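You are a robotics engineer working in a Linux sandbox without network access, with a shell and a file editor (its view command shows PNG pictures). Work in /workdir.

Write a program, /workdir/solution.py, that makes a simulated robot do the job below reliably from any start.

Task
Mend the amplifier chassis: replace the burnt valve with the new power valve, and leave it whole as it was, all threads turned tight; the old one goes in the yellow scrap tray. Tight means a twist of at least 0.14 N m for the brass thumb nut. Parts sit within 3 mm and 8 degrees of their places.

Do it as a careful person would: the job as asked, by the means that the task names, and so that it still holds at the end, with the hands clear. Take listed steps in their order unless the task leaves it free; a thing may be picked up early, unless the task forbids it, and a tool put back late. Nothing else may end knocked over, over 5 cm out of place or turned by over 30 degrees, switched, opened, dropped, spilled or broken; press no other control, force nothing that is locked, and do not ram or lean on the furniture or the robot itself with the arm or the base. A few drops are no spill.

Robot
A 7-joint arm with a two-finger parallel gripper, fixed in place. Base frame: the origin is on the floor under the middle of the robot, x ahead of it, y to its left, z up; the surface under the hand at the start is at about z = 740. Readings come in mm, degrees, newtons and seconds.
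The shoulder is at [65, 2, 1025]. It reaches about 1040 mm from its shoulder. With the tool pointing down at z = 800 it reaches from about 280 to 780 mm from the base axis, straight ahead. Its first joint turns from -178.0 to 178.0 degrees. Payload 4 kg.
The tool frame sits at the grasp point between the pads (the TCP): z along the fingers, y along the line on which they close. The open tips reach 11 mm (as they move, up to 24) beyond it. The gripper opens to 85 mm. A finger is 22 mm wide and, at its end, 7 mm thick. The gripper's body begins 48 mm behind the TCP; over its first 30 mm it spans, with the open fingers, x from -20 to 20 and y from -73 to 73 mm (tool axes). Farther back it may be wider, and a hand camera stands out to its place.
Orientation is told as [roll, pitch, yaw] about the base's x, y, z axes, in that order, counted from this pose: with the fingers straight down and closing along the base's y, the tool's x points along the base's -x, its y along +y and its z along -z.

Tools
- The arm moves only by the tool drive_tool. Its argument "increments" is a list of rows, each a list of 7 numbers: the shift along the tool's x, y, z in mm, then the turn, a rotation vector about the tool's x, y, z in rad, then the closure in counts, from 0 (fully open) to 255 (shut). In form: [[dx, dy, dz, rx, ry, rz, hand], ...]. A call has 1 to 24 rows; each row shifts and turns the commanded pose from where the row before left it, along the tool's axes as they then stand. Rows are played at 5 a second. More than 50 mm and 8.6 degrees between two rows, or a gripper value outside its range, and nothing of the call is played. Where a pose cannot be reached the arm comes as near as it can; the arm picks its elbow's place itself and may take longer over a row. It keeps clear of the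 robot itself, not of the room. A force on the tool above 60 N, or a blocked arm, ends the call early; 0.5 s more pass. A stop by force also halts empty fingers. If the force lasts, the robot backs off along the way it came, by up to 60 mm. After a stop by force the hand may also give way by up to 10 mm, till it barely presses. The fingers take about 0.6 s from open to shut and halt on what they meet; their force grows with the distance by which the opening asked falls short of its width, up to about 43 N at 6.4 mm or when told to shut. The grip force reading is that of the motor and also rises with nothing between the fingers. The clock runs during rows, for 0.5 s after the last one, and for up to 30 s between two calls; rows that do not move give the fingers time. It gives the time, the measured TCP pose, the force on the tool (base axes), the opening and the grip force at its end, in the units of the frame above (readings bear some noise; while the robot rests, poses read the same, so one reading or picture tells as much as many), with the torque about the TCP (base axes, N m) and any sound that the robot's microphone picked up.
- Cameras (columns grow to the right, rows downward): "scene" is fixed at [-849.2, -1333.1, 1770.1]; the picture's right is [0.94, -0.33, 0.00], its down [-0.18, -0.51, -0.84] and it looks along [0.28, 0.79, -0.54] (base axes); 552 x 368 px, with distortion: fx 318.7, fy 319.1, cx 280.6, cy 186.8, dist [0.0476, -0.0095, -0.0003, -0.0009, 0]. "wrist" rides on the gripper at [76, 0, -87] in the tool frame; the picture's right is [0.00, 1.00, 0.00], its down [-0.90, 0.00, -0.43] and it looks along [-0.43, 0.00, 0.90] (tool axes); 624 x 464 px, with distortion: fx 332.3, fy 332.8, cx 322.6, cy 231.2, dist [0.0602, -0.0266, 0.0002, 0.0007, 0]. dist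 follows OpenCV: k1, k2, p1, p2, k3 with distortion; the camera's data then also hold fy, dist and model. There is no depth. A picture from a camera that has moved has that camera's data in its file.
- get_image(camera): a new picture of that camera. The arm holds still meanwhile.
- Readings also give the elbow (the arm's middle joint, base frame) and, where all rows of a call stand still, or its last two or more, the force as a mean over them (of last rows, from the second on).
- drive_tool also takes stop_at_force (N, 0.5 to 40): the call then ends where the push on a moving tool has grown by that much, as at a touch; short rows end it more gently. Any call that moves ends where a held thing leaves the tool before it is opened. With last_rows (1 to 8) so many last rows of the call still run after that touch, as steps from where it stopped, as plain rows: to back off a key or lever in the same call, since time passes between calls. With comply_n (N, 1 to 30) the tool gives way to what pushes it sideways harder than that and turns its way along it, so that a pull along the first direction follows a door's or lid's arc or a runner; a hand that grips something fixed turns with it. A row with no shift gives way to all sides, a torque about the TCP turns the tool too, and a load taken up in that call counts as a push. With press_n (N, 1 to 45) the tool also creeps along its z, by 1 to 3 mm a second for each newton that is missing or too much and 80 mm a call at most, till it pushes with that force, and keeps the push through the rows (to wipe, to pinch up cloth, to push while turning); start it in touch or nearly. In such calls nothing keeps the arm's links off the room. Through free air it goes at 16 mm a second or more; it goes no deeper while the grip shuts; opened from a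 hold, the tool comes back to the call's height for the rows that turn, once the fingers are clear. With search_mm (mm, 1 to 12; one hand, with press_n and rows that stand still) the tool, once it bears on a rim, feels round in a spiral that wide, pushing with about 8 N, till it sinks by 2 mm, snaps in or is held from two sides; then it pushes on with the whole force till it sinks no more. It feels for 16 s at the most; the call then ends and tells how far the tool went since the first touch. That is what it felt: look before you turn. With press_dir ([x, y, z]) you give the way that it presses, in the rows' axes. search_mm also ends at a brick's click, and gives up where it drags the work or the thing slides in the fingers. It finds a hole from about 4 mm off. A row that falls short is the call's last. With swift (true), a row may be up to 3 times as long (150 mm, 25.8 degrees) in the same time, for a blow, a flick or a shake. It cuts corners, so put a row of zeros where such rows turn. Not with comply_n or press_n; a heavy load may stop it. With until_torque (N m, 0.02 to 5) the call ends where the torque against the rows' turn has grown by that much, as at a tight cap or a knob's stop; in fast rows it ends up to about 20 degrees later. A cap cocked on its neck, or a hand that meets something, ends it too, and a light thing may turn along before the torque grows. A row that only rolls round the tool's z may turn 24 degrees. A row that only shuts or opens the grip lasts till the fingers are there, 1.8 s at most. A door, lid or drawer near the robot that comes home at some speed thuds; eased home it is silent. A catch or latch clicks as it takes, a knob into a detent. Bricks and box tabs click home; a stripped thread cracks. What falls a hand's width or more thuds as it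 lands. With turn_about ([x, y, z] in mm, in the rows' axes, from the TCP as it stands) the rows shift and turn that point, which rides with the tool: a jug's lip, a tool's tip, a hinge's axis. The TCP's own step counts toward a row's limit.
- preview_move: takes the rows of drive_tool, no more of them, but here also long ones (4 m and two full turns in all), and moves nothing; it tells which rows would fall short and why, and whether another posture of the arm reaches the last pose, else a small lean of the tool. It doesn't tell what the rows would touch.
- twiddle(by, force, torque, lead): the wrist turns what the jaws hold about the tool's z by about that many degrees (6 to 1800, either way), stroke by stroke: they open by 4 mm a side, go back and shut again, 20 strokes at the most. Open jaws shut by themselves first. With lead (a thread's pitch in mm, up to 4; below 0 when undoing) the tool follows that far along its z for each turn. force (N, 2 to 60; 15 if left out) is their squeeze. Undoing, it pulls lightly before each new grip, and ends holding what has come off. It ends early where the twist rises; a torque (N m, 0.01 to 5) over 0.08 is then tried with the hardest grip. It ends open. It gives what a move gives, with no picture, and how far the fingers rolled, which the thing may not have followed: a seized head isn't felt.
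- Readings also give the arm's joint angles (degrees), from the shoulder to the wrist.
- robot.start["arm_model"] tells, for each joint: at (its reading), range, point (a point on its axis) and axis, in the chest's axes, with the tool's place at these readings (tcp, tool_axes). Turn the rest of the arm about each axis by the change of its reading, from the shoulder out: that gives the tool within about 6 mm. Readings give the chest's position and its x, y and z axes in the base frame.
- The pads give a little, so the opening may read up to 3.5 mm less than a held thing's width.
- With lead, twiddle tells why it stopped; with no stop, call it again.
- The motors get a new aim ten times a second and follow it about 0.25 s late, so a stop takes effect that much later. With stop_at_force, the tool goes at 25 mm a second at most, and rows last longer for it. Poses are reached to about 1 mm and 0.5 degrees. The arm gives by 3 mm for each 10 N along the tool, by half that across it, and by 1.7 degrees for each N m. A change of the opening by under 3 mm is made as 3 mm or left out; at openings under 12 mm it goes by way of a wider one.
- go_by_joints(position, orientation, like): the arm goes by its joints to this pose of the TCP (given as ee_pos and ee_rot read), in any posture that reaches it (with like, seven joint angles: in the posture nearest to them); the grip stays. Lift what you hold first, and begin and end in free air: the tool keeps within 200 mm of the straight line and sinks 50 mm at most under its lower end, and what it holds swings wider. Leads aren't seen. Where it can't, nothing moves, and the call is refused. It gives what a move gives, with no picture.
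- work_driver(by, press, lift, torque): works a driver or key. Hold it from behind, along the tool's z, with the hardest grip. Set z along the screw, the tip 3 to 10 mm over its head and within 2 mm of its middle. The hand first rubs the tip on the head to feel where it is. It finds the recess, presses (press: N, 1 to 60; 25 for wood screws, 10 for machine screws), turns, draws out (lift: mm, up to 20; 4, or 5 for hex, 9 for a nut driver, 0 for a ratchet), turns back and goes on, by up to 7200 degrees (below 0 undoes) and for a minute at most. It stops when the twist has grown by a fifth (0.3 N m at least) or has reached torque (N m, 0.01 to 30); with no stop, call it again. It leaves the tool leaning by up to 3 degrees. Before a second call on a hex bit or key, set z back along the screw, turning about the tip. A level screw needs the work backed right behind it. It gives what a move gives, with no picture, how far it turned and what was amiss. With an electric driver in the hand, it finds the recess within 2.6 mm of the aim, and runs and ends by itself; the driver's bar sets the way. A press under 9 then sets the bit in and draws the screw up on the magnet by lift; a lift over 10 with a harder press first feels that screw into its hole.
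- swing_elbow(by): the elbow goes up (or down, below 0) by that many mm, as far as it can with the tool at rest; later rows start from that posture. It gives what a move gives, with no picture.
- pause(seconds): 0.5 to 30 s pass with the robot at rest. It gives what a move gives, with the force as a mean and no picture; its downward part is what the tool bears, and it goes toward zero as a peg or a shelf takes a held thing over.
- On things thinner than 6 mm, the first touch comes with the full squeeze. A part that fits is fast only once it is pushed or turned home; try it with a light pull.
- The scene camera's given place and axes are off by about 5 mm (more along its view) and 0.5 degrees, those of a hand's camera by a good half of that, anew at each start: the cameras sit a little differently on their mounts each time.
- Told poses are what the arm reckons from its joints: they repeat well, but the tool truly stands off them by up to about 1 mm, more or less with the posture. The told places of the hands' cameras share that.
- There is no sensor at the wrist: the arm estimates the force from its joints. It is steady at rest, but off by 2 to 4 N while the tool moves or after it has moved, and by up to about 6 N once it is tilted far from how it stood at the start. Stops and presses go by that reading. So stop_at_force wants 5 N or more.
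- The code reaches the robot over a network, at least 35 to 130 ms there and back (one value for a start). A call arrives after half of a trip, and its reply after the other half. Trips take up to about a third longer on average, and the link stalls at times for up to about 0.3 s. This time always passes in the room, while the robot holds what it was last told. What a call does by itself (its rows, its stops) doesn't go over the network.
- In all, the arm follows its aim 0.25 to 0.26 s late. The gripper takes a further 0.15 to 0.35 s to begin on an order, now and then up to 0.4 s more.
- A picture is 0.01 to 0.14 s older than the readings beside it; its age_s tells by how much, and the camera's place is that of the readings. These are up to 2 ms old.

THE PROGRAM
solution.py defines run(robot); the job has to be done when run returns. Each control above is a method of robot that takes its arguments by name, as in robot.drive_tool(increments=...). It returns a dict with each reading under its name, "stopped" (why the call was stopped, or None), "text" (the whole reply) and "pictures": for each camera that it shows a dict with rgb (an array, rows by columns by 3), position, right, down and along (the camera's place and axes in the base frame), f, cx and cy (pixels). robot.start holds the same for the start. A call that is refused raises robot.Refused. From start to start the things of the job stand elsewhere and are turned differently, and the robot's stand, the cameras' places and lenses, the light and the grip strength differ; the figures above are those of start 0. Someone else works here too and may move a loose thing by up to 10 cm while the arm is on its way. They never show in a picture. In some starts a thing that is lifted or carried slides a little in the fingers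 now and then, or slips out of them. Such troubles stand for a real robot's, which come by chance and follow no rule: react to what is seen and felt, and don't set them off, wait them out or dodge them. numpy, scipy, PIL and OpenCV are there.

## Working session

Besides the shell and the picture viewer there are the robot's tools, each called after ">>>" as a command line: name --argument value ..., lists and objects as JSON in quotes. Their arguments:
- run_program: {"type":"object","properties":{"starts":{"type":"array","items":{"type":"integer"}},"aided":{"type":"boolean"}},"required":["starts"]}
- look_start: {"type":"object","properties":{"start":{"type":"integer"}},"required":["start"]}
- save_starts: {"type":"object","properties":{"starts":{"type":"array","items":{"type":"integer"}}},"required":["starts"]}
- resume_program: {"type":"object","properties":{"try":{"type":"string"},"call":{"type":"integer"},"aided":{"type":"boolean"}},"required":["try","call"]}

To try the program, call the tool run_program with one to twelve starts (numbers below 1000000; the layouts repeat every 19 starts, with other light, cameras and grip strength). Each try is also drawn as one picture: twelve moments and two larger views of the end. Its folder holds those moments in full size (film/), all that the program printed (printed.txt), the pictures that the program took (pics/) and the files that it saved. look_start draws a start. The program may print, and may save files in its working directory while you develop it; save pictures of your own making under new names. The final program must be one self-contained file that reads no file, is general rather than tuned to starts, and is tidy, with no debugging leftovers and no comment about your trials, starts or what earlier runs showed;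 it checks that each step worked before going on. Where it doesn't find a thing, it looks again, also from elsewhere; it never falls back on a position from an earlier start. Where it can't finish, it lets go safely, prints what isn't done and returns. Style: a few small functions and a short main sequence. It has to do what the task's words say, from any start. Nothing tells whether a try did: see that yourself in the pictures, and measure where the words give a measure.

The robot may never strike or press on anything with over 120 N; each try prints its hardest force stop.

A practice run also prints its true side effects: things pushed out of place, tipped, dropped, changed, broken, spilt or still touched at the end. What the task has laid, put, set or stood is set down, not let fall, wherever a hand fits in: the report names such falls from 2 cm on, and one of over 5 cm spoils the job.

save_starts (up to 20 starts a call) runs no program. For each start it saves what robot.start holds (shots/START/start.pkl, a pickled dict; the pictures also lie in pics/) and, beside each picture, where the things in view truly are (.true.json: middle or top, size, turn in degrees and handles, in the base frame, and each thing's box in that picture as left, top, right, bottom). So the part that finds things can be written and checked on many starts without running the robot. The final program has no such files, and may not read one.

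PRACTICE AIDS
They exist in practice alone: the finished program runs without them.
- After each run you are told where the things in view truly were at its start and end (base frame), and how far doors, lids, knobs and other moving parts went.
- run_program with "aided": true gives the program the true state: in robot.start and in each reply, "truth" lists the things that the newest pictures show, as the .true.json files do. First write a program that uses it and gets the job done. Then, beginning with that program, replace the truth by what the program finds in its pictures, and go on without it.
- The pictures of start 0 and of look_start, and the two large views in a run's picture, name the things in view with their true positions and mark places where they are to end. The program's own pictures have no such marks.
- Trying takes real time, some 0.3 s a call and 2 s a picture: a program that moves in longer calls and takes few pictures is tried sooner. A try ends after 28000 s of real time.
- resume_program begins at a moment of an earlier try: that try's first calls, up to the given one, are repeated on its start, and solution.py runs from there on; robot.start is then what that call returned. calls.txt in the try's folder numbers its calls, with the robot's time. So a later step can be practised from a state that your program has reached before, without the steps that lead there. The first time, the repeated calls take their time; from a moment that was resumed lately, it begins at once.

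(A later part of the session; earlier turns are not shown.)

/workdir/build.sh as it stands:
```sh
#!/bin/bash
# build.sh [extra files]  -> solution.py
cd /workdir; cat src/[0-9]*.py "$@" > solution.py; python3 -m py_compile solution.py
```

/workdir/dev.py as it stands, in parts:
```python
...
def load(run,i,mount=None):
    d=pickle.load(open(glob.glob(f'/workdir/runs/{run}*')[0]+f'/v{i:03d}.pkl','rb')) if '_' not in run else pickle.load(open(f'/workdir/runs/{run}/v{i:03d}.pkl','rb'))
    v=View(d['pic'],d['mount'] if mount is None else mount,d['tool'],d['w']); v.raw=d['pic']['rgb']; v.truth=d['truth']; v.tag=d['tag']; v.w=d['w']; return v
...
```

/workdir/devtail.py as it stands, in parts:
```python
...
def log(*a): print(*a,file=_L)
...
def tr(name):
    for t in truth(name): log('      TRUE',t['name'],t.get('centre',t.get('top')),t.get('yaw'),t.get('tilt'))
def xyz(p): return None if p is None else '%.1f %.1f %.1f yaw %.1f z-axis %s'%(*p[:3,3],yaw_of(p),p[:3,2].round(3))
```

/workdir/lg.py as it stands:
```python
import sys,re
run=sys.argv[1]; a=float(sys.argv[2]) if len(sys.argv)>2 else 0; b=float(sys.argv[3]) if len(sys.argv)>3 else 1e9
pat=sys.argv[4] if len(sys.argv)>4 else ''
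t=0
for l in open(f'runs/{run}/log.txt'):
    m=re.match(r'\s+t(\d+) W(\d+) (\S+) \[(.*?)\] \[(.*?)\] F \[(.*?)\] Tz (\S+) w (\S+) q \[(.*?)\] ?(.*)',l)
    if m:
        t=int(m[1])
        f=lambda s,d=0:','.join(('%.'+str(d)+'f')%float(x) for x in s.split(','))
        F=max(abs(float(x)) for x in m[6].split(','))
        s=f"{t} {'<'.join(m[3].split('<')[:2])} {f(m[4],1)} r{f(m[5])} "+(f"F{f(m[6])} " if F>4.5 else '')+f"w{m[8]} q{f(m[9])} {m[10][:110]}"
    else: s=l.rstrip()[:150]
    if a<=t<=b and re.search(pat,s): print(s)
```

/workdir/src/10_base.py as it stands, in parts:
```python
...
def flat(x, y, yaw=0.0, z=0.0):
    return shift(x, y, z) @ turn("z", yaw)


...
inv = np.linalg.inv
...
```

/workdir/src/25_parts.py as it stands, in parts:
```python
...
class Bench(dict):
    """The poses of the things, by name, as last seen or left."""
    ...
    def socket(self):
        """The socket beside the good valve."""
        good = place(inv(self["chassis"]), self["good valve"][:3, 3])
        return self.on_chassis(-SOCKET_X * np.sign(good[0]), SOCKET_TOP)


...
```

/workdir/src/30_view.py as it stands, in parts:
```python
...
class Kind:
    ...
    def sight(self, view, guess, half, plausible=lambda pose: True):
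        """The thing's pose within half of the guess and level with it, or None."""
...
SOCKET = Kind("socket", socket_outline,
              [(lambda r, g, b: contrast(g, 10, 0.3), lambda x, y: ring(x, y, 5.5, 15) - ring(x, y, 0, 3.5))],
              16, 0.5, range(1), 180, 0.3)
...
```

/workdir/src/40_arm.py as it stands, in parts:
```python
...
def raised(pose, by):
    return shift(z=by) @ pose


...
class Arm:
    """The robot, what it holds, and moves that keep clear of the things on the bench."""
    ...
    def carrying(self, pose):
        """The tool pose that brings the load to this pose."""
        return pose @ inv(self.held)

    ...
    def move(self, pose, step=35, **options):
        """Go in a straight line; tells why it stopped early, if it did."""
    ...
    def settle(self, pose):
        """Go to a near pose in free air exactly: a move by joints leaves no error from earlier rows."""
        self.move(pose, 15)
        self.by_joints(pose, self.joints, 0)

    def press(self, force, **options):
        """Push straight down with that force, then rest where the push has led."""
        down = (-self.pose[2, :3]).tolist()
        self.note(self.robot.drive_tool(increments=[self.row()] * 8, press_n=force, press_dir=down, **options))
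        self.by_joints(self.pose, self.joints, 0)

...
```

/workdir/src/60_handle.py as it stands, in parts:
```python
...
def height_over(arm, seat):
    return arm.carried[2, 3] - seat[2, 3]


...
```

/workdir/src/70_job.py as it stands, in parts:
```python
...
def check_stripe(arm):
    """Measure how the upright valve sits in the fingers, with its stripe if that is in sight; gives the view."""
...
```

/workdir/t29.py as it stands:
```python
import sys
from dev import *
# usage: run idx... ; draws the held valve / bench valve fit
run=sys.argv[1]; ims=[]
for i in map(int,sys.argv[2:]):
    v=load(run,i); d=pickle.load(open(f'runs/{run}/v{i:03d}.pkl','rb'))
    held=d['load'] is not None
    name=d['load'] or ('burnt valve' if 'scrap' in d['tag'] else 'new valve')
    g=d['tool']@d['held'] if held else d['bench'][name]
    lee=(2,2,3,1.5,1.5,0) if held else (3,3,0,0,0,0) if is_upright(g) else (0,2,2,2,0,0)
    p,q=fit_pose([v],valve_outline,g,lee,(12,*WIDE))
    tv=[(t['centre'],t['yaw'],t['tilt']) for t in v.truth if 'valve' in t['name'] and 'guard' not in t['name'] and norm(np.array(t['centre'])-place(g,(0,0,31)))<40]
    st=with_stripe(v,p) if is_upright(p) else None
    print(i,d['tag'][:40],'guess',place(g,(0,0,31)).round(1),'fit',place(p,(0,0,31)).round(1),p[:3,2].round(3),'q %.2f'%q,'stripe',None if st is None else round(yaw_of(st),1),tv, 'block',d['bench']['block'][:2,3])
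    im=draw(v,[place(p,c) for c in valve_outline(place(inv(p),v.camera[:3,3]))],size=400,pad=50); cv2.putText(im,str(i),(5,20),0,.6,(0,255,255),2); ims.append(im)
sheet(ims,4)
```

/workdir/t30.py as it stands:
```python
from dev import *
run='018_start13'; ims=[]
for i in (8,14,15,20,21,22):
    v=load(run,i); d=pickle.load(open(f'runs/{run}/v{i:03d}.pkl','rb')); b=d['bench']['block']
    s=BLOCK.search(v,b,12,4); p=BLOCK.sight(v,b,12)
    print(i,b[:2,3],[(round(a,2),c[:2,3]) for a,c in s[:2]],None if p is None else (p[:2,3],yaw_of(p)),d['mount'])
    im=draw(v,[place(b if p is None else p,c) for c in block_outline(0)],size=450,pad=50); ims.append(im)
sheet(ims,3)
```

```bash
cd /workdir && cut -c1-330 runs/012_start0/log.txt | sed 's/q \[[^]]*\]//' | head -90; tail -60 runs/012_start0/solution.py
```

```text
    t593 by_joints<swing<travel [390.7, -100.0, 1002.4] [-0.2, -15.1, -44.8] F [0.6, -1.5, -1.5] Tz -0.06 w 27.2  
    t594 move<travel [389.9, -99.5, 905.8] [-0.2, -15.1, -44.7] F [0.0, -1.3, -0.9] Tz -0.09 w 27.2  
  [look 0] inhand
  inhand change -1.1 -0.0 -0.5 yaw 2.2 z-axis [-0.    0.01  1.  ] 0.82
socket 392.2 -102.9 810.0 yaw -124.8 z-axis [0. 0. 1.] 392.3 -102.5 810.0 yaw -124.8 z-axis [0. 0. 1.]
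TEST 0 0 0 0
    t596 move<settle [389.5, -100.6, 883.2] [0.3, -15.7, -47.1] F [0.3, -0.8, -0.4] Tz 0.06 w 27.2  
    t596 by_joints<settle [389.5, -100.7, 883.1] [0.2, -15.7, -47.1] F [0.1, -0.8, -0.4] Tz 0.07 w 27.2  
  hover -0.2 0.2 0.1 yaw 0.1 z-axis [0. 0. 1.]
    t599 move [389.5, -101.0, 871.6] [0.2, -15.8, -47.0] F [1.2, -0.8, -0.8] Tz 0.08 w 27.2  stopped in row 9: the force on the tool changed by as much as was asked; the commanded pose now lies on the row's line, as far along as the tool got
  touch 0.1 0.5 5.6 yaw 0.2 z-axis [-0. -0.  1.]
    t601 press [389.6, -100.9, 865.0] [0.1, -15.7, -47.0] F [-4.9, -1.3, 24.9] Tz 0.02 w 27.2  heard: snap
  end -0.0 0.4 -1.0 yaw 0.2 z-axis [-0.  0.  1.]
    t604 move [388.8, -100.0, 885.5] [0.3, -15.7, -47.5] F [-0.2, -0.8, -2.5] Tz -0.11 w 27.2  heard: pop
TEST 1.2 0 0 0
    t604 move<settle [388.3, -102.2, 882.7] [0.3, -15.7, -47.5] F [0.7, -0.5, -2.0] Tz -0.12 w 27.2  
    t605 by_joints<settle [388.4, -102.0, 882.9] [0.3, -15.7, -47.5] F [0.6, -0.5, -2.1] Tz -0.14 w 27.2  
  hover 0.2 0.1 -0.1 yaw -0.2 z-axis [ 0. -0.  1.]
    t607 move [389.4, -101.3, 875.0] [0.4, -15.7, -47.4] F [0.6, -0.4, 0.2] Tz 0.08 w 27.2  stopped in row 8: the force on the tool changed by as much as was asked; the commanded pose now lies on the row's line, as far along as the tool got
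  touch 0.2 0.5 9.0 yaw -0.1 z-axis [ 0. -0.  1.]
    t610 press [389.4, -101.1, 865.1] [0.4, -15.7, -47.3] F [-2.5, 1.3, 24.0] Tz 0.19 w 27.2  heard: snap
  end 0.0 0.4 -0.9 yaw -0.0 z-axis [ 0. -0.  1.]
    t612 move [386.7, -102.2, 885.7] [0.0, -15.6, -47.1] F [0.6, -1.1, -2.3] Tz -0.07 w 27.2  heard: pop
TEST -1.2 0 0 0
    t613 move<settle [390.2, -99.7, 882.4] [0.2, -16.0, -47.1] F [-0.3, -1.4, -2.5] Tz 0.01 w 27.2  
    t614 by_joints<settle [390.2, -99.8, 882.7] [0.2, -16.0, -47.2] F [-0.1, -2.0, -2.3] Tz -0.02 w 27.2  
  hover -0.1 0.6 -0.3 yaw 0.0 z-axis [-0.   -0.01  1.  ]
    t616 move [389.3, -100.5, 873.3] [0.0, -16.1, -47.1] F [-0.5, -1.5, -1.5] Tz -0.07 w 27.2  stopped in row 9: the force on the tool changed by as much as was asked; the commanded pose now lies on the row's line, as far along as the tool got
  touch 0.0 0.3 7.3 yaw 0.1 z-axis [-0.01 -0.01  1.  ]
    t618 press [389.6, -100.3, 865.1] [0.0, -15.9, -47.2] F [-4.7, -4.4, 25.2] Tz 0.01 w 27.2  heard: snap
  end -0.4 0.2 -0.9 yaw -0.0 z-axis [-0. -0.  1.]
    t621 move [390.3, -98.1, 886.5] [0.4, -15.7, -47.3] F [-0.3, -0.7, -1.1] Tz -0.04 w 27.2  heard: pop
TEST 0 -1.2 0 0
    t622 move<settle [388.1, -100.4, 882.1] [0.4, -15.7, -47.3] F [0.5, -0.3, -1.2] Tz -0.09 w 27.2  
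    t623 by_joints<settle [388.2, -100.5, 883.5] [0.4, -15.7, -47.3] F [-0.3, -0.7, -1.3] Tz -0.06 w 27.2  
  hover 0.2 0.3 0.5 yaw -0.0 z-axis [ 0. -0.  1.]
    t625 move [388.6, -100.3, 877.4] [0.4, -15.7, -47.3] F [0.2, 0.0, 1.2] Tz 0.0 w 27.2  stopped in row 6: the force on the tool changed by as much as was asked; the commanded pose now lies on the row's line, as far along as the tool got
  touch -0.2 -0.7 11.4 yaw -0.0 z-axis [ 0. -0.  1.]
    t627 press [388.7, -100.2, 876.7] [0.3, -15.9, -47.3] F [-3.6, -0.6, 24.5] Tz -0.09 w 27.2  
  end -0.2 -0.5 10.7 yaw -0.0 z-axis [ 0. -0.  1.]
    t629 move [387.9, -99.7, 885.8] [0.1, -15.7, -47.3] F [-0.1, 0.0, -1.7] Tz -0.13 w 27.2  
TEST 0 1.2 0 0
    t629 move<settle [389.9, -101.7, 882.7] [0.1, -15.6, -47.4] F [0.3, -0.1, -0.9] Tz -0.04 w 27.2  
    t630 by_joints<settle [389.7, -101.5, 883.0] [0.1, -15.7, -47.3] F [0.3, -0.1, -0.9] Tz -0.05 w 27.2  
  hover 0.4 -0.4 -0.0 yaw -0.1 z-axis [-0.  0.  1.]
    t632 move [389.9, -100.8, 872.2] [0.1, -15.6, -47.4] F [0.6, 0.4, -2.3] Tz -0.08 w 27.2  stopped in row 8: the force on the tool changed by as much as was asked; the commanded pose now lies on the row's line, as far along as the tool got
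  touch -0.3 0.5 6.2 yaw -0.2 z-axis [-0.  0.  1.]
    t635 press [390.1, -100.7, 862.0] [-0.1, -15.8, -47.7] F [-7.2, 0.8, 23.8] Tz -0.27 w 27.2  heard: snap
  end -0.2 0.8 -4.0 yaw -0.6 z-axis [-0.01 -0.    1.  ]
    t638 move [390.8, -102.3, 886.4] [0.6, -15.5, -46.9] F [-0.2, -0.5, -1.7] Tz -0.09 w 27.2  heard: pop
TEST 0 2.4 0 0
    t638 move<settle [391.1, -102.0, 882.7] [0.2, -15.7, -46.8] F [1.3, 0.5, -1.9] Tz -0.06 w 27.2  
    t639 by_joints<settle [391.2, -101.9, 882.6] [0.1, -15.7, -47.2] F [0.6, 0.1, -2.1] Tz 0.04 w 27.2  
  hover -0.1 -0.1 -0.4 yaw 0.0 z-axis [-0.  0.  1.]
    t641 move [390.7, -101.3, 876.1] [0.1, -15.6, -47.2] F [-0.8, 1.1, -0.4] Tz 0.04 w 27.2  stopped in row 7: the force on the tool changed by as much as was asked; the commanded pose now lies on the row's line, as far along as the tool got
  touch -0.3 1.5 10.1 yaw 0.0 z-axis [-0.  0.  1.]
    t643 press [390.0, -100.6, 862.3] [0.1, -15.8, -47.7] F [-5.9, 6.2, 17.3] Tz -0.84 w 27.2  heard: snap
  end -0.4 0.7 -3.7 yaw -0.5 z-axis [-0. -0.  1.]
    t646 move [392.8, -103.2, 891.0] [0.2, -15.7, -46.8] F [-0.9, -0.4, -2.1] Tz -0.11 w 27.2  heard: pop
TEST 0 0 4 0
    t647 move<settle [388.1, -100.4, 882.7] [0.1, -15.6, -43.1] F [-0.3, -1.1, -0.8] Tz -0.05 w 27.2  
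    t648 by_joints<settle [389.5, -100.7, 882.9] [0.1, -15.6, -43.1] F [-0.9, -0.9, -0.1] Tz -0.03 w 27.2  
  hover -0.4 0.2 -0.1 yaw 0.1 z-axis [-0.  0.  1.]
    t650 move [389.0, -100.6, 874.6] [0.1, -15.7, -43.1] F [0.0, 0.0, -0.4] Tz -0.08 w 27.2  stopped in row 7: the force on the tool changed by as much as was asked; the commanded pose now lies on the row's line, as far along as the tool got
  touch -0.2 -0.2 8.6 yaw 4.1 z-axis [-0.  0.  1.]
    t652 press [389.8, -100.9, 872.2] [0.0, -16.1, -43.5] F [-4.3, -0.6, 25.5] Tz -0.3 w 27.2  
  end -0.2 1.0 6.2 yaw 3.7 z-axis [-0.   -0.01  1.  ]
    t654 move [388.4, -101.2, 885.5] [0.2, -15.5, -43.2] F [0.5, -0.3, -1.6] Tz -0.12 w 27.2  
TEST 0 0 -4 0
    t655 move<settle [389.7, -100.4, 883.1] [0.3, -15.4, -50.9] F [0.2, -0.4, -1.8] Tz -0.05 w 27.2  
    t656 by_joints<settle [389.4, -100.3, 883.0] [0.2, -15.8, -51.3] F [-0.3, 0.0, -1.8] Tz -0.07 w 27.2  
  hover -0.2 0.0 -0.0 yaw -0.1 z-axis [-0. -0.  1.]
    t658 move [389.6, -100.8, 874.0] [0.2, -15.7, -51.3] F [0.6, -1.1, 1.3] Tz -0.05 w 27.2  stopped in row 8: the force on the tool changed by as much as was asked; the commanded pose now lies on the row's line, as far along as the tool got
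  touch 0.1 0.4 8.0 yaw -4.1 z-axis [0. 0. 1.]
    t660 press [390.0, -100.4, 873.3] [0.0, -15.8, -51.3] F [-5.1, -1.1, 25.3] Tz 0.01 w 27.2  
  end -0.2 0.5 7.3 yaw -4.1 z-axis [-0. -0.  1.]
    t663 move [389.4, -100.5, 886.0] [0.0, -15.7, -51.3] F [-0.2, -0.3, -1.9] Tz -0.05 w 26.7  
TEST 0 0 8 0
    t664 move<settle [387.4, -99.5, 883.3] [0.4, -16.1, -39.4] F [-1.8, 4.0, -1.9] Tz -0.29 w 26.7  
    t664 by_joints<settle [387.3, -99.6, 883.3] [0.1, -15.7, -39.4] F [-2.4, 4.1, -1.2] Tz -0.29 w 26.7  
  hover -0.6 -2.2 0.3 yaw -0.2 z-axis [-0.  0.  1.]
    t665 move [387.1, -99.7, 883.2] [0.2, -15.7, -39.4] F [-1.3, 1.5, -0.4] Tz -0.25 w 26.7  stopped in row 3: the force on the tool changed by as much as was asked; the commanded pose now lies on the row's line, as far along as the tool got
  touch -0.2 -2.3 17.2 yaw 7.8 z-axis [0. 0. 1.]
    t667 press [388.5, -99.3, 877.6] [-0.3, -17.0, -39.6] F [-1.4, 0.2, 1.5] Tz -0.13 w 26.7  stops so far: 1, the hardest at 60 N | stopped in row 7: the force on the tool passed its limit at 60 N (the readings are from after the stop); the commanded pose is now the measured one
  end -0.7 -0.2 11.7 yaw 7.5 z-axis [-0.01 -0.02  1.  ]
    t669 move [389.2, -102.0, 895.2] [0.3, -15.6, -39.5] F [-0.6, 1.1, -1.8] Tz -0.16 w 26.7  stops so far: 1, the hardest at 60 N
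TEST 2.5 0 0 4
    t670 move<settle [388.4, -103.3, 883.8] [0.3, -15.5, -47.2] F [-0.4, 0.2, 4.2] Tz -0.01 w 26.7  stops so far: 1, the hardest at 60 N
    t671 by_joints<settle [388.2, -103.2, 883.7] [0.3, -15.4, -47.2] F [-0.7, 0.6, 3.9] Tz 0.05 w 26.7  stops so far: 1, the hardest at 60 N
  hover -0.1 0.3 0.6 yaw 0.1 z-axis [0.   0.01 1.  ]
        self.travel(*poses)
        return self.look()


# ---- development logging
import pickle as _pk, sys as _sys, time as _time
np.set_printoptions(precision=2,suppress=True,linewidth=200)
_look=Arm.look; _note=Arm.note; _N=[0]; _T=[None]; _L=open('log.txt','w',buffering=1)
def log(*a): print(*a,file=_L)
def _chain(n=4):
    f=_sys._getframe(2); out=[]
    while f and len(out)<n:
        if f.f_code.co_name not in ('<lambda>','run','_look2','_note2','_run_code','<module>','<listcomp>','attempt','main') and not f.f_code.co_name.startswith('_'): out.append(f.f_code.co_name)
        f=f.f_back
    return '<'.join(out)
def _look2(self):
    r=self.robot.get_image(camera='wrist'); pic=r['pictures']['wrist']; _T[0]=r.get('truth')
    tag=_chain()
    _pk.dump(dict(pic={k:v for k,v in pic.items()},tool=self.pose,w=self.width,mount=self.mount,truth=_T[0],tag=tag,bench=dict(self.bench),load=self.load,held=self.held),open(f'v{_N[0]:03d}.pkl','wb'))
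    log(f'  [look {_N[0]}] {tag}'); _N[0]+=1
    return View(pic,self.mount,self.pose,self.width)
def _note2(self,r):
    keys=('time_s','ee_pos','ee_rot','contact_force','torque','gripper_width','grip_force','joint angles','elbow','chest','joints allow','mean force')
    extra=' | '.join(l[:160] for l in r['text'].split('\n') if not l.startswith(keys))
    log('    t%.0f'%r['time_s'],_chain(3),r['ee_pos'],r['ee_rot'],'F',r['contact_force'],'Tz',r['torque'][2],'w',r['gripper_width'],'q',np.int32(r['joint angles']).tolist(),extra)
    return _note(self,r)
Arm.look=_look2; Arm.note=_note2
def truth(name):
    return [t for t in (_T[0] or []) if name in t['name']]
def tr(name):
    for t in truth(name): log('      TRUE',t['name'],t.get('centre',t.get('top')),t.get('yaw'),t.get('tilt'))
def xyz(p): return None if p is None else '%.1f %.1f %.1f yaw %.1f z-axis %s'%(*p[:3,3],yaw_of(p),p[:3,2].round(3))
def inhand(arm):
    v=arm.look(); p,q=fit_pose([v],valve_outline,arm.carried,(2,1,3,1.2,1.2,0),(12,8,5,3,2,1.5)); p=with_stripe(v,p)
    log('  inhand change',xyz(inv(arm.carried)@p),round(q,2)); arm.hold('new valve',p); return v
def run(robot):
    bench=Bench(); arm=Arm(robot,bench); arm.opening=0
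    arm.mount=np.array([2.35,-4.21,-2.18,-0.16,0.14,0.22])
    bench['chassis']=flat(408.3,-79.5,-124.75,PLATE); bench['good valve']=bench.on_chassis(-28,810)
    bench['block']=flat(511,-415.5,-100,BLOCK_TOP)
    arm.hold('new valve',flat(511.2,-415.6,-90,967.3))
    seat=bench.on_chassis(28,810)
    arm.travel(arm.carrying(raised(seat,40)),arm.carrying(seat))
    v=inhand(arm); s=SOCKET.sight(v,seat,10); log('socket',xyz(s),xyz(seat))
    if s is not None: seat=s
    H=arm.held
    for dx,dy,dyaw,search in ((0,0,0,0),(1.2,0,0,0),(-1.2,0,0,0),(0,-1.2,0,0),(0,1.2,0,0),(0,2.4,0,0),(0,0,4,0),(0,0,-4,0),(0,0,8,0),(2.5,0,0,4),(0,-3,4,4),(0,0,8,4)):
        log('TEST',dx,dy,dyaw,search)
        t=seat@flat(dx,dy,dyaw)
        arm.settle(arm.carrying(raised(t,17))); log('  hover',xyz(inv(raised(t,17))@arm.carried))
        if search: arm.press(25,search_mm=search); log('  searched',xyz(inv(seat)@arm.carried))
        else:
            arm.move(arm.carrying(raised(t,-3)),2,stop_at_force=8); log('  touch',xyz(inv(seat)@arm.carried))
        arm.press(25)
        log('  end',xyz(inv(seat)@arm.carried))
        arm.move(arm.carrying(raised(t,30)),3)
    inhand(arm); tr('power')
    arm.settle(arm.carrying(raised(seat,17))); arm.press(25,search_mm=4); log('  end',xyz(inv(seat)@arm.carried))
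    arm.press(25);log('  end',xyz(inv(seat)@arm.carried))
    arm.release(); arm.look(); tr('power')
```

```bash
cd /workdir && cat > mkstate.py <<'E'
"""usage: mkstate.py RUN IDX -> prints restore(robot) for dev tails"""
import sys,pickle,numpy as np
d=pickle.load(open(f'runs/{sys.argv[1]}/v{int(sys.argv[2]):03d}.pkl','rb'))
r=lambda a:np.round(a,5).tolist()
print('def restore(robot):')
print('    arm=Arm(robot,Bench({k:np.array(v) for k,v in %r.items()}))'%{k:r(v) for k,v in d['bench'].items()})
print('    arm.mount=np.array(%r)'%r(d['mount']))
if d['load']: print('    arm.load,arm.held,arm.opening=%r,np.array(%r),0'%(d['load'],r(d['held'])))
print('    return arm')
E
(cat devtail.py; python3 mkstate.py 018_start16 40; cat <<'E'
def run(robot):
    arm=restore(robot); socket=arm.bench.socket()
    for dx,dy,dyaw in ((0,.8,0),(0,1.6,0),(0,0,0),(1,.8,0),(-1,.8,0),(0,2.4,0),(0,.8,2.5),(0,.8,-2.5),(0,-.8,0),(0,.8,0)):
        log('TEST',dx,dy,dyaw)
        seen=SOCKET.sight(check_stripe(arm),socket,10); tr('power')
        seat=seen@flat(dx,dy,dyaw)
        log('  held',xyz(arm.held))
        arm.settle(arm.carrying(raised(seat,17)))
        arm.move(arm.carrying(raised(seat,-3)),2,stop_at_force=7); log('  touch',xyz(inv(seen)@arm.carried))
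        if height_over(arm,seen)<12.5:
            arm.press(25); log('  end',xyz(inv(seen)@arm.carried))
        arm.move(raised(arm.pose,40-height_over(arm,seen)),4)
E
) > dev_plug.py && ./build.sh dev_plug.py && sed -n 215,224p runs/018_start16/calls.txt
```

```text
215 584.6 s drive_tool
216 587.1 s go_by_joints
217 599.9 s go_by_joints
218 602.8 s go_by_joints
219 604.0 s drive_tool
220 604.1 s get_image
221 605.3 s drive_tool
222 606.2 s go_by_joints
223 608.2 s drive_tool
224 614.1 s drive_tool
```

>>> resume_program --try "018_start16" --call 219 --aided true

```text
start 16: the program crashed; ended at 598 s after 1 calls; force stops 0; side effects: none; picture: runs/019_start16/film.png
truly, at the start (base frame, mm): amplifier chassis middle [547.0, -414.0, 829.0], turned -97.0 degrees; red valve guard middle [525.0, -412.0, 885.0], turned -97.0 degrees; power valve middle [528.0, -384.0, 841.0], turned -97.0 degrees; power valve middle [408.0, -757.0, 765.0], turned 88.0 degrees; burnt valve middle [521.0, -440.0, 841.0], turned -97.0 degrees; yellow scrap tray inside top [278.0, -606.0, 754.0], turned -135.0 degrees
truly, at the end (base frame, mm): amplifier chassis middle [547.0, -415.0, 829.0], turned -97.0 degrees; red valve guard middle [396.0, -555.0, 759.0], turned 135.0 degrees; power valve middle [528.0, -384.0, 841.0], turned -97.0 degrees; power valve middle [581.0, -673.0, 755.0], turned 154.0 degrees; brass thumb nut middle [594.0, -242.0, 756.0], turned -84.0 degrees; burnt valve middle [281.0, -603.0, 769.0], turned -35.0 degrees; yellow scrap tray inside top [278.0, -606.0, 754.0], turned -135.0 degrees; amplifier board middle [488.0, -502.0, 753.0], turned -135.0 degrees; amplifier leaflet middle [749.0, -649.0, 873.0], turned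 -129.0 degrees; yellow scrap tray middle [278.0, -606.0, 762.0], turned -135.0 degrees; ukulele neck middle [510.0, -527.0, 493.0], turned -135.0 degrees
truly, parts that move: brown carton right bottom flap turns from 90 (shut) to 0 (open) degrees: 1 at the start, 1 to 1 on the way, 1 at the end; brown carton left bottom flap turns from 90 (shut) to 0 (open) degrees: -1.1 at the start, -1.1 to -1.1 on the way, -1.1 at the end
Traceback (most recent call last):
  File "solution.py", line 1426, in run
    seen=SOCKET.sight(check_stripe(arm),socket,10); tr('power')
                      ~~~~~~~~~~~~^^^^^
  File "solution.py", line 1141, in check_stripe
    view = check_load(arm)
  File "solution.py", line 1034, in check_load
    arm.hold(arm.load, sight(view, arm.load, arm.carried, held=True))
                       ~~~~~^^^^^^^^^^^^^^^^^^^^^^^^^^^^^^^^^^^^^^^^
  File "solution.py", line 902, in sight
    raise Failed(f"the {name} is not where it should be")
<run_path>.Failed: the new valve is not where it should be
```

```bash
cd /workdir && cat runs/019_start16/log.txt; ls runs/019_start16 runs/019_start16/film; tail -12 runs/019_start16/calls.txt; python3 t29.py 019_start16 0; python3 - <<'E'
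import pickle
d=pickle.load(open('/workdir/runs/019_start16/v000.pkl','rb')); print(d['w'],d['tool'].round(2))
E
```

```text
TEST 0 0.8 0
  [look 0] check_load<check_stripe
runs/019_start16:
calls.txt
film
film.png
log.txt
pics
printed.txt
solution.py
v000.pkl

runs/019_start16/film:
00_0s.png
01_34s.png
02_65s.png
03_95s.png
04_125s.png
05_151s.png
06_202s.png
07_246s.png
08_319s.png
09_409s.png
10_491s.png
11_598s.png
209 570.0 s get_image
210 571.0 s drive_tool
211 571.9 s go_by_joints
212 574.0 s drive_tool
213 575.4 s drive_tool
214 577.3 s drive_tool
215 579.0 s drive_tool
216 581.5 s go_by_joints
217 594.3 s go_by_joints
218 597.1 s go_by_joints
219 598.3 s drive_tool
220 598.3 s get_image
0 check_load<check_stripe guess [ 521.  -439.7  881.6] fit [ 520.  -441.1  882.1] [ 0.01 -0.01  1.  ] q 0.12 stripe None [] block [ 384.49 -689.81]
0.0 [[-8.200e-01  1.100e-01  5.700e-01  5.125e+02]
 [ 9.000e-02  9.900e-01 -6.000e-02 -4.382e+02]
 [-5.700e-01  1.000e-02 -8.200e-01  9.178e+02]
 [ 0.000e+00  0.000e+00  0.000e+00  1.000e+00]]
```

View /workdir/runs/019_start16/film.png

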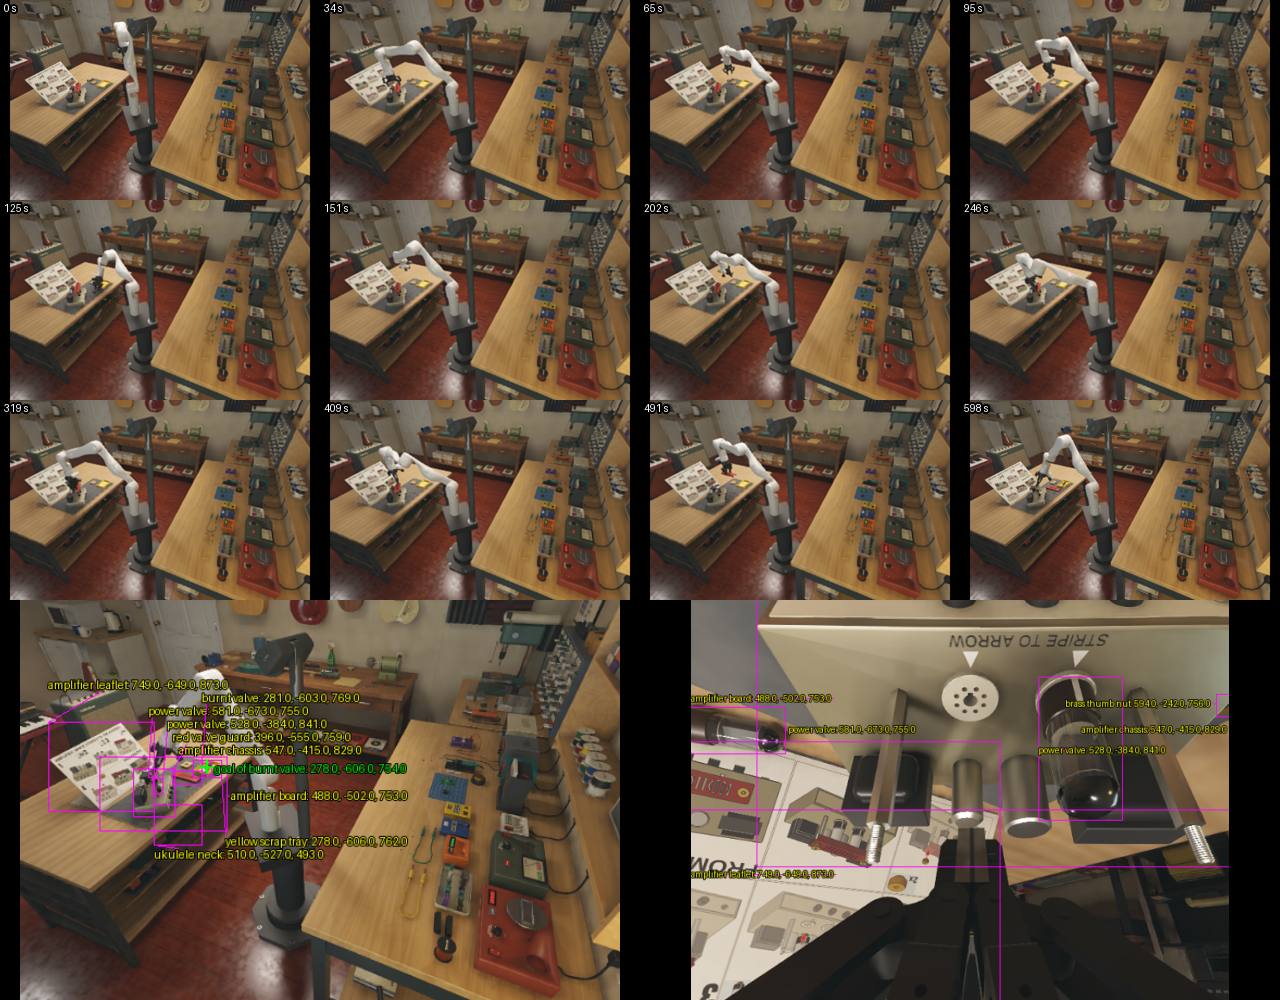

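```bash
cd /workdir && ls runs/019_start16/pics | head -100 | tr '\n' ' '; diff <(cut -d' ' -f2- runs/018_start16/calls.txt | head -219) <(cut -d' ' -f2- runs/019_start16/calls.txt | head -219) | head -20; python3 - <<'E'
a=[l.split() for l in open('/workdir/runs/018_start16/calls.txt')][:219]
b=[l.split() for l in open('/workdir/runs/019_start16/calls.txt')][:219]
last=0
for x,y in zip(a,b):
    try: d=float(x[1])-float(y[1])
    except: print(x); continue
    if abs(d-last)>.5: print(x,y)
    last=d
E
python3 lg.py 018_start16 60 200 | head -60
```

```text
260_wrist.json 260_wrist.png 41,52c41,50
< 94.6 s go_by_joints
< 96.2 s drive_tool
< 98.5 s drive_tool
< 100.1 s drive_tool
< 101.4 s drive_tool
< 103.0 s drive_tool
< 103.1 s get_image
< 104.8 s drive_tool
< 106.2 s drive_tool
< 117.1 s go_by_joints
< 118.5 s drive_tool
< 118.5 s get_image
---
> 94.5 s go_by_joints
> 96.1 s drive_tool
> 98.6 s drive_tool
> 99.7 s drive_tool
> 101.1 s drive_tool
> 103.3 s drive_tool
['46', '103.0', 's', 'drive_tool'] ['46', '103.3', 's', 'drive_tool']
['48', '104.8', 's', 'drive_tool'] ['48', '105.8', 's', 'drive_tool']
['71', '156.7', 's', 'drive_tool'] ['71', '157.2', 's', 'drive_tool']
['146', '464.7', 's', 'drive_tool'] ['146', '462.9', 's', 'drive_tool']
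['147', '467.0', 's', 'drive_tool'] ['147', '464.5', 's', 'drive_tool']
['166', '503.1', 's', 'drive_tool'] ['166', '500.3', 's', 'drive_tool']
['168', '506.4', 's', 'drive_tool'] ['168', '502.8', 's', 'drive_tool']
['170', '508.9', 's', 'drive_tool'] ['170', '504.2', 's', 'drive_tool']
['198', '557.6', 's', 'drive_tool'] ['198', '552.0', 's', 'drive_tool']
62 move<travel 395.3,-711.9,878.7 r-0,18,105 w85.2 q-66,65,-10,29,14,68,-15 
  [look 12] view_of<find<find_loose<find_spare
65 grip<plan_grasp 395.2,-711.6,879.3 r-0,18,105 w36.4 q-66,65,-10,29,14,68,-15 
66 move<travel 395.6,-711.4,959.3 r-0,18,105 w36.4 q-64,67,-10,11,13,84,-12 
71 by_joints<swing 417.7,-724.8,965.2 r25,0,-174 w36.4 q-60,62,-3,21,13,72,64 
72 move<travel 418.2,-725.5,832.9 r25,0,-174 w36.4 q-59,65,1,39,10,52,61 
  [look 13] reach_for<take<ready_spare
73 move<settle 417.8,-733.4,818.0 r25,0,-174 w36.4 q-59,68,1,36,10,52,60 
74 by_joints<settle 418.0,-733.3,817.7 r25,0,-174 w36.4 q-59,68,1,36,10,52,60 
76 move<reach_for 419.3,-750.2,783.6 r25,0,-174 w36.4 q-60,74,1,29,10,53,61 
78 grip<take 419.8,-749.0,783.1 r25,0,-174 w27.1 q-60,74,1,29,10,53,61 
80 move<lift 419.6,-749.7,808.3 r25,0,-174 w27.1 q-60,72,1,28,10,56,62 
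86 move<travel 402.7,-712.9,964.7 r25,0,-174 w27.1 q-60,57,0,32,9,66,64 
90 by_joints<by_joints 391.7,-608.4,961.3 r4,12,115 w27.1 q-58,49,3,47,3,72,-6 
95 by_joints<by_joints 372.6,-492.5,968.9 r-0,0,45 w27.1 q-58,40,0,61,0,77,-78 
96 move<travel 373.2,-492.5,815.6 r-0,0,45 w27.1 q-57,49,0,73,0,56,-77 
98 move<put_down 372.5,-493.3,784.2 r-0,0,45 F-1,1,7 w27.1 q-57,52,0,74,0,52,-77 
100 grip<release 372.4,-493.2,784.4 r-0,0,45 w36.0 q-57,52,0,74,0,52,-77 
101 move<draw_back 372.7,-492.7,834.6 r-0,0,45 w36.0 q-57,48,0,72,0,58,-77 
103 move<travel 404.6,-444.3,879.4 r-0,17,60 w36.0 q-38,39,7,83,15,53,-84 
  [look 14] view_of<find<find_loose<find_spare
105 grip<plan_grasp 404.4,-443.6,879.4 r-0,17,60 w36.0 q-38,39,7,83,15,53,-84 
106 move<travel 404.3,-443.6,958.6 r-0,17,60 w36.0 q-39,34,5,77,14,64,-81 
117 by_joints<swing 337.4,-529.0,958.1 r-0,37,-134 w36.0 q-78,60,-2,33,-29,105,119 
118 move<travel 337.8,-529.2,821.0 r0,37,-134 w36.0 q-77,67,0,44,-29,90,129 
  [look 15] reach_for<take<ready_spare
120 move<settle 343.8,-521.9,807.6 r0,37,-135 w36.0 q-77,67,0,48,-29,87,129 
120 by_joints<settle 343.4,-522.3,807.7 r0,37,-135 w36.0 q-77,67,0,48,-29,87,129 
122 move<reach_for 360.5,-505.7,776.0 r0,37,-135 w36.0 q-75,68,-1,52,-30,81,130 
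124 grip<take 359.6,-506.3,776.2 r0,37,-135 w27.1 q-75,68,-1,52,-30,81,131 
126 move<lift 359.6,-507.0,801.8 r0,37,-135 w27.1 q-76,65,-1,52,-29,83,129 
128 move<travel 359.2,-506.8,959.4 r-0,37,-135 w27.1 q-75,56,-1,42,-30,99,120 
132 by_joints<by_joints 166.0,-818.4,989.7 r21,-47,-131 w27.1 q-68,49,13,62,29,27,109 
135 by_joints<by_joints 269.2,-832.8,1063.8 r8,-67,-86 w27.1 q-64,45,21,73,59,-8,104 
139 by_joints<by_joints 375.6,-683.8,1006.7 r0,-55,-40 w27.1 q-60,41,28,83,90,-45,98 
140 move<travel 375.5,-683.6,865.0 r-0,-55,-40 w27.1 q-63,53,23,88,69,-44,123 
  [look 16] check_load<check_stripe<stand_in_block<ready_spare
145 move<travel 375.7,-683.1,1009.0 r-0,-55,-40 w27.1 q-60,41,28,82,91,-44,97 
148 by_joints<by_joints 401.3,-747.1,1040.9 r-4,-62,-66 w27.1 q-51,41,20,78,75,-3,93 
150 by_joints<by_joints 387.7,-679.5,1007.9 r-1,-55,-99 w27.1 q-41,43,14,74,55,37,90 
152 move<travel 387.8,-678.7,868.3 r-1,-55,-99 w27.1 q-35,56,25,80,65,24,67 
  [look 17] check_load<stand_in_block<ready_spare
153 move<settle 387.6,-678.0,845.6 r-1,-55,-99 w27.1 q-34,59,27,80,67,23,63 
154 by_joints<settle 387.2,-678.2,846.1 r-1,-55,-99 w27.1 q-34,59,27,80,67,23,63 
157 move<lower 387.2,-678.3,827.3 r-1,-55,-99 F-2,-1,6 w27.1 q-33,61,29,80,68,21,60 
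158 grip<release 387.3,-678.4,826.8 r-1,-55,-99 w36.0 q-33,61,29,80,68,21,60 
160 move<draw_back 395.0,-633.6,855.8 r-1,-55,-99 w36.0 q-28,56,30,87,68,23,58 
162 move<travel 394.6,-633.2,973.3 r-1,-55,-99 w36.0 q-33,43,20,83,59,34,79 
174 by_joints<swing 355.6,-662.2,958.1 r-0,-22,-44 w36.0 q-69,47,2,55,-12,57,-149 
175 move<travel 355.3,-663.2,913.0 r0,-22,-45 w36.0 q-69,49,2,59,-13,51,-148 
  [look 18] view_of<find_standing_spare<find_spare<ready_spare
177 move<travel 344.3,-681.2,912.4 r0,-22,-15 w36.0 q-78,59,-9,38,-11,70,-118 
  [look 19] view_of<find_standing_spare<find_spare<ready_spare
178 move<travel 344.1,-680.7,958.1 r0,-22,-15 w36.0 q-77,58,-8,31,-11,78,-120 
191 by_joints<swing 404.4,-655.8,959.0 r0,-22,-120 w36.0 q-54,62,-2,24,22,85,113 
192 move<travel 404.8,-656.8,913.3 r0,-22,-120 w36.0 q-53,62,0,32,20,77,111 
  [look 20] view_of<find_standing_spare<find_spare<ready_spare
193 grip<plan_grasp 404.9,-656.4,912.7 r0,-22,-120 w36.0 q-53,62,0,32,20,77,111 
194 grip<plan_grasp 404.9,-656.4,912.8 r0,-22,-120 w36.0 q-53,62,0,32,20,77,111 
195 move<travel 401.0,-667.9,883.6 r-0,-25,-125 w36.0 q-52,66,3,28,21,77,105 
```

```bash
cd /workdir && python3 t29.py 018_start16 30 35 15 13; cp pics/a.png pics/b.png; python3 t30.py; python3 - <<'E'
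import glob,pickle,collections
c=collections.Counter()
for f in sorted(glob.glob('/workdir/runs/0*/v[0-9][0-9][0-9].pkl')):
    d=pickle.load(open(f,'rb')); c[(d['tag'],'bench' in d)]+=1
for k,v in c.most_common(): print(v,k)
E
```

```text
30 reach_for<take<scrap_burnt_valve guess [ 521.  -439.8  841. ] fit [ 521.  -440.1  841. ] [0. 0. 1.] q 0.50 stripe -96.5 [([521.0, -440.0, 841.0], -97.0, 0)] block [ 384.49 -689.81]
35 reach_for<take<scrap_burnt_valve guess [ 521.  -439.8  841. ] fit [ 520.9 -439.7  841. ] [0. 0. 1.] q 0.53 stripe -96.1 [([521.0, -440.0, 841.0], -97.0, 0)] block [ 384.49 -689.81]
15 reach_for<take<ready_spare guess [ 379.8 -484.9  765.1] fit [ 379.6 -486.4  765.1] [-0.7  -0.71 -0.04] q 0.72 stripe None [([381.0, -484.0, 765.0], 142.0, 92)] block [ 385.19 -691.49]
13 reach_for<take<ready_spare guess [ 407.7 -757.9  765.1] fit [ 407.4 -759.   765.1] [ 1.    0.08 -0.04] q 0.93 stripe None [([408.0, -757.0, 765.0], 88.0, 92)] block [ 385.19 -691.49]
8 [ 209.19 -788.86] [(np.float64(0.81), array([ 207.64, -784.67])), (np.float64(0.29), array([ 219.31, -795.61]))] (array([ 208.18, -786.4 ]), np.float64(-133.06870692028374)) [ 0.23  1.61  1.9  -0.09  0.13  0.01]
14 [ 209.19 -788.86] [(np.float64(0.88), array([ 206.27, -786.12])), (np.float64(0.15), array([ 219.31, -795.61]))] (array([ 207.8 , -785.79]), np.float64(-132.89913096494985)) [ 0.23  1.61  1.9  -0.09  0.13  0.01]
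15 [ 209.19 -788.86] [(np.float64(0.85), array([ 206.27, -786.12])), (np.float64(0.12), array([ 217.94, -797.07]))] (array([ 206.89, -786.66]), np.float64(-132.8496323392923)) [ 0.23  1.61  1.9  -0.09  0.13  0.01]
20 [ 206.89 -786.66] [(np.float64(0.78), array([ 210.97, -782.26])), (np.float64(0.29), array([ 200.09, -793.99]))] (array([ 207.92, -786.05]), np.float64(-132.97529168645565)) [ 0.23  1.61  1.9  -0.09  0.13  0.01]
21 [ 206.89 -786.66] [(np.float64(0.79), array([ 203.85, -781.12])), (np.float64(0.36), array([ 215.58, -792.  ]))] (array([ 201.65, -779.71]), np.float64(-132.94574785945633)) [ 0.23  1.61  1.9  -0.09  0.13  0.01]
22 [ 201.65 -779.71] [(np.float64(0.76), array([ 203.11, -781.07])), (np.float64(0.04), array([ 188.78, -775.93]))] None [ 0.23  1.61  1.9  -0.09  0.13  0.01]
47 ('view_of<find<survey', True)
42 ('', True)
29 ('view_of<find<find_loose<find_spare', True)
25 ('view_of<find_standing_spare<find_spare<ready_spare', True)
24 ('view_of<_run_module_as_main', False)
24 ('calibrate<survey', True)
22 ('view_of<find<find_chassis', True)
18 ('view_of<find_board<_run_module_as_main', False)
18 ('check_load<stand_in_block<ready_spare', True)
17 ('inh', True)
14 ('find_board<survey', True)
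14 ('view_of<find_board<survey', True)
14 ('check_load<check_stripe<stand_in_block<ready_spare', True)
12 ('reach_for<take<ready_spare', True)
9 ('truly', True)
9 ('view_of<find<find_loose<scrap_burnt_valve', True)
8 ('find_board<_run_module_as_main', False)
8 ('check_load<check_stripe<plug_in<fit_spare', True)
6 ('view_of<calibrate<survey', True)
6 ('reach_for<remove_nut', True)
4 ('reach_for<take<scrap_burnt_valve', True)
4 ('view_of<straighten<fit_spare', True)
4 ('view_of<find<find_loose<fit_nut', True)
4 ('reach_for<take<fit_nut', True)
4 ('check_load<fit_nut', True)
3 ('reach_for<take<remove_guard', True)
3 ('view_of<tell_valves_apart', True)
3 ('reach_for<take<fit_spare', True)
2 ('inhand', True)
2 ('view_of', True)
2 ('check_load<fit_spare', True)
2 ('view_of<find<find_loose<fit_guard', True)
2 ('reach_for<take<fit_guard', True)
2 ('check_load<fit_guard', True)
2 ('view_of<scrap_burnt_valve', True)
1 ('reach_for<fit_nut', True)
1 ('check_load<check_stripe', True)
```

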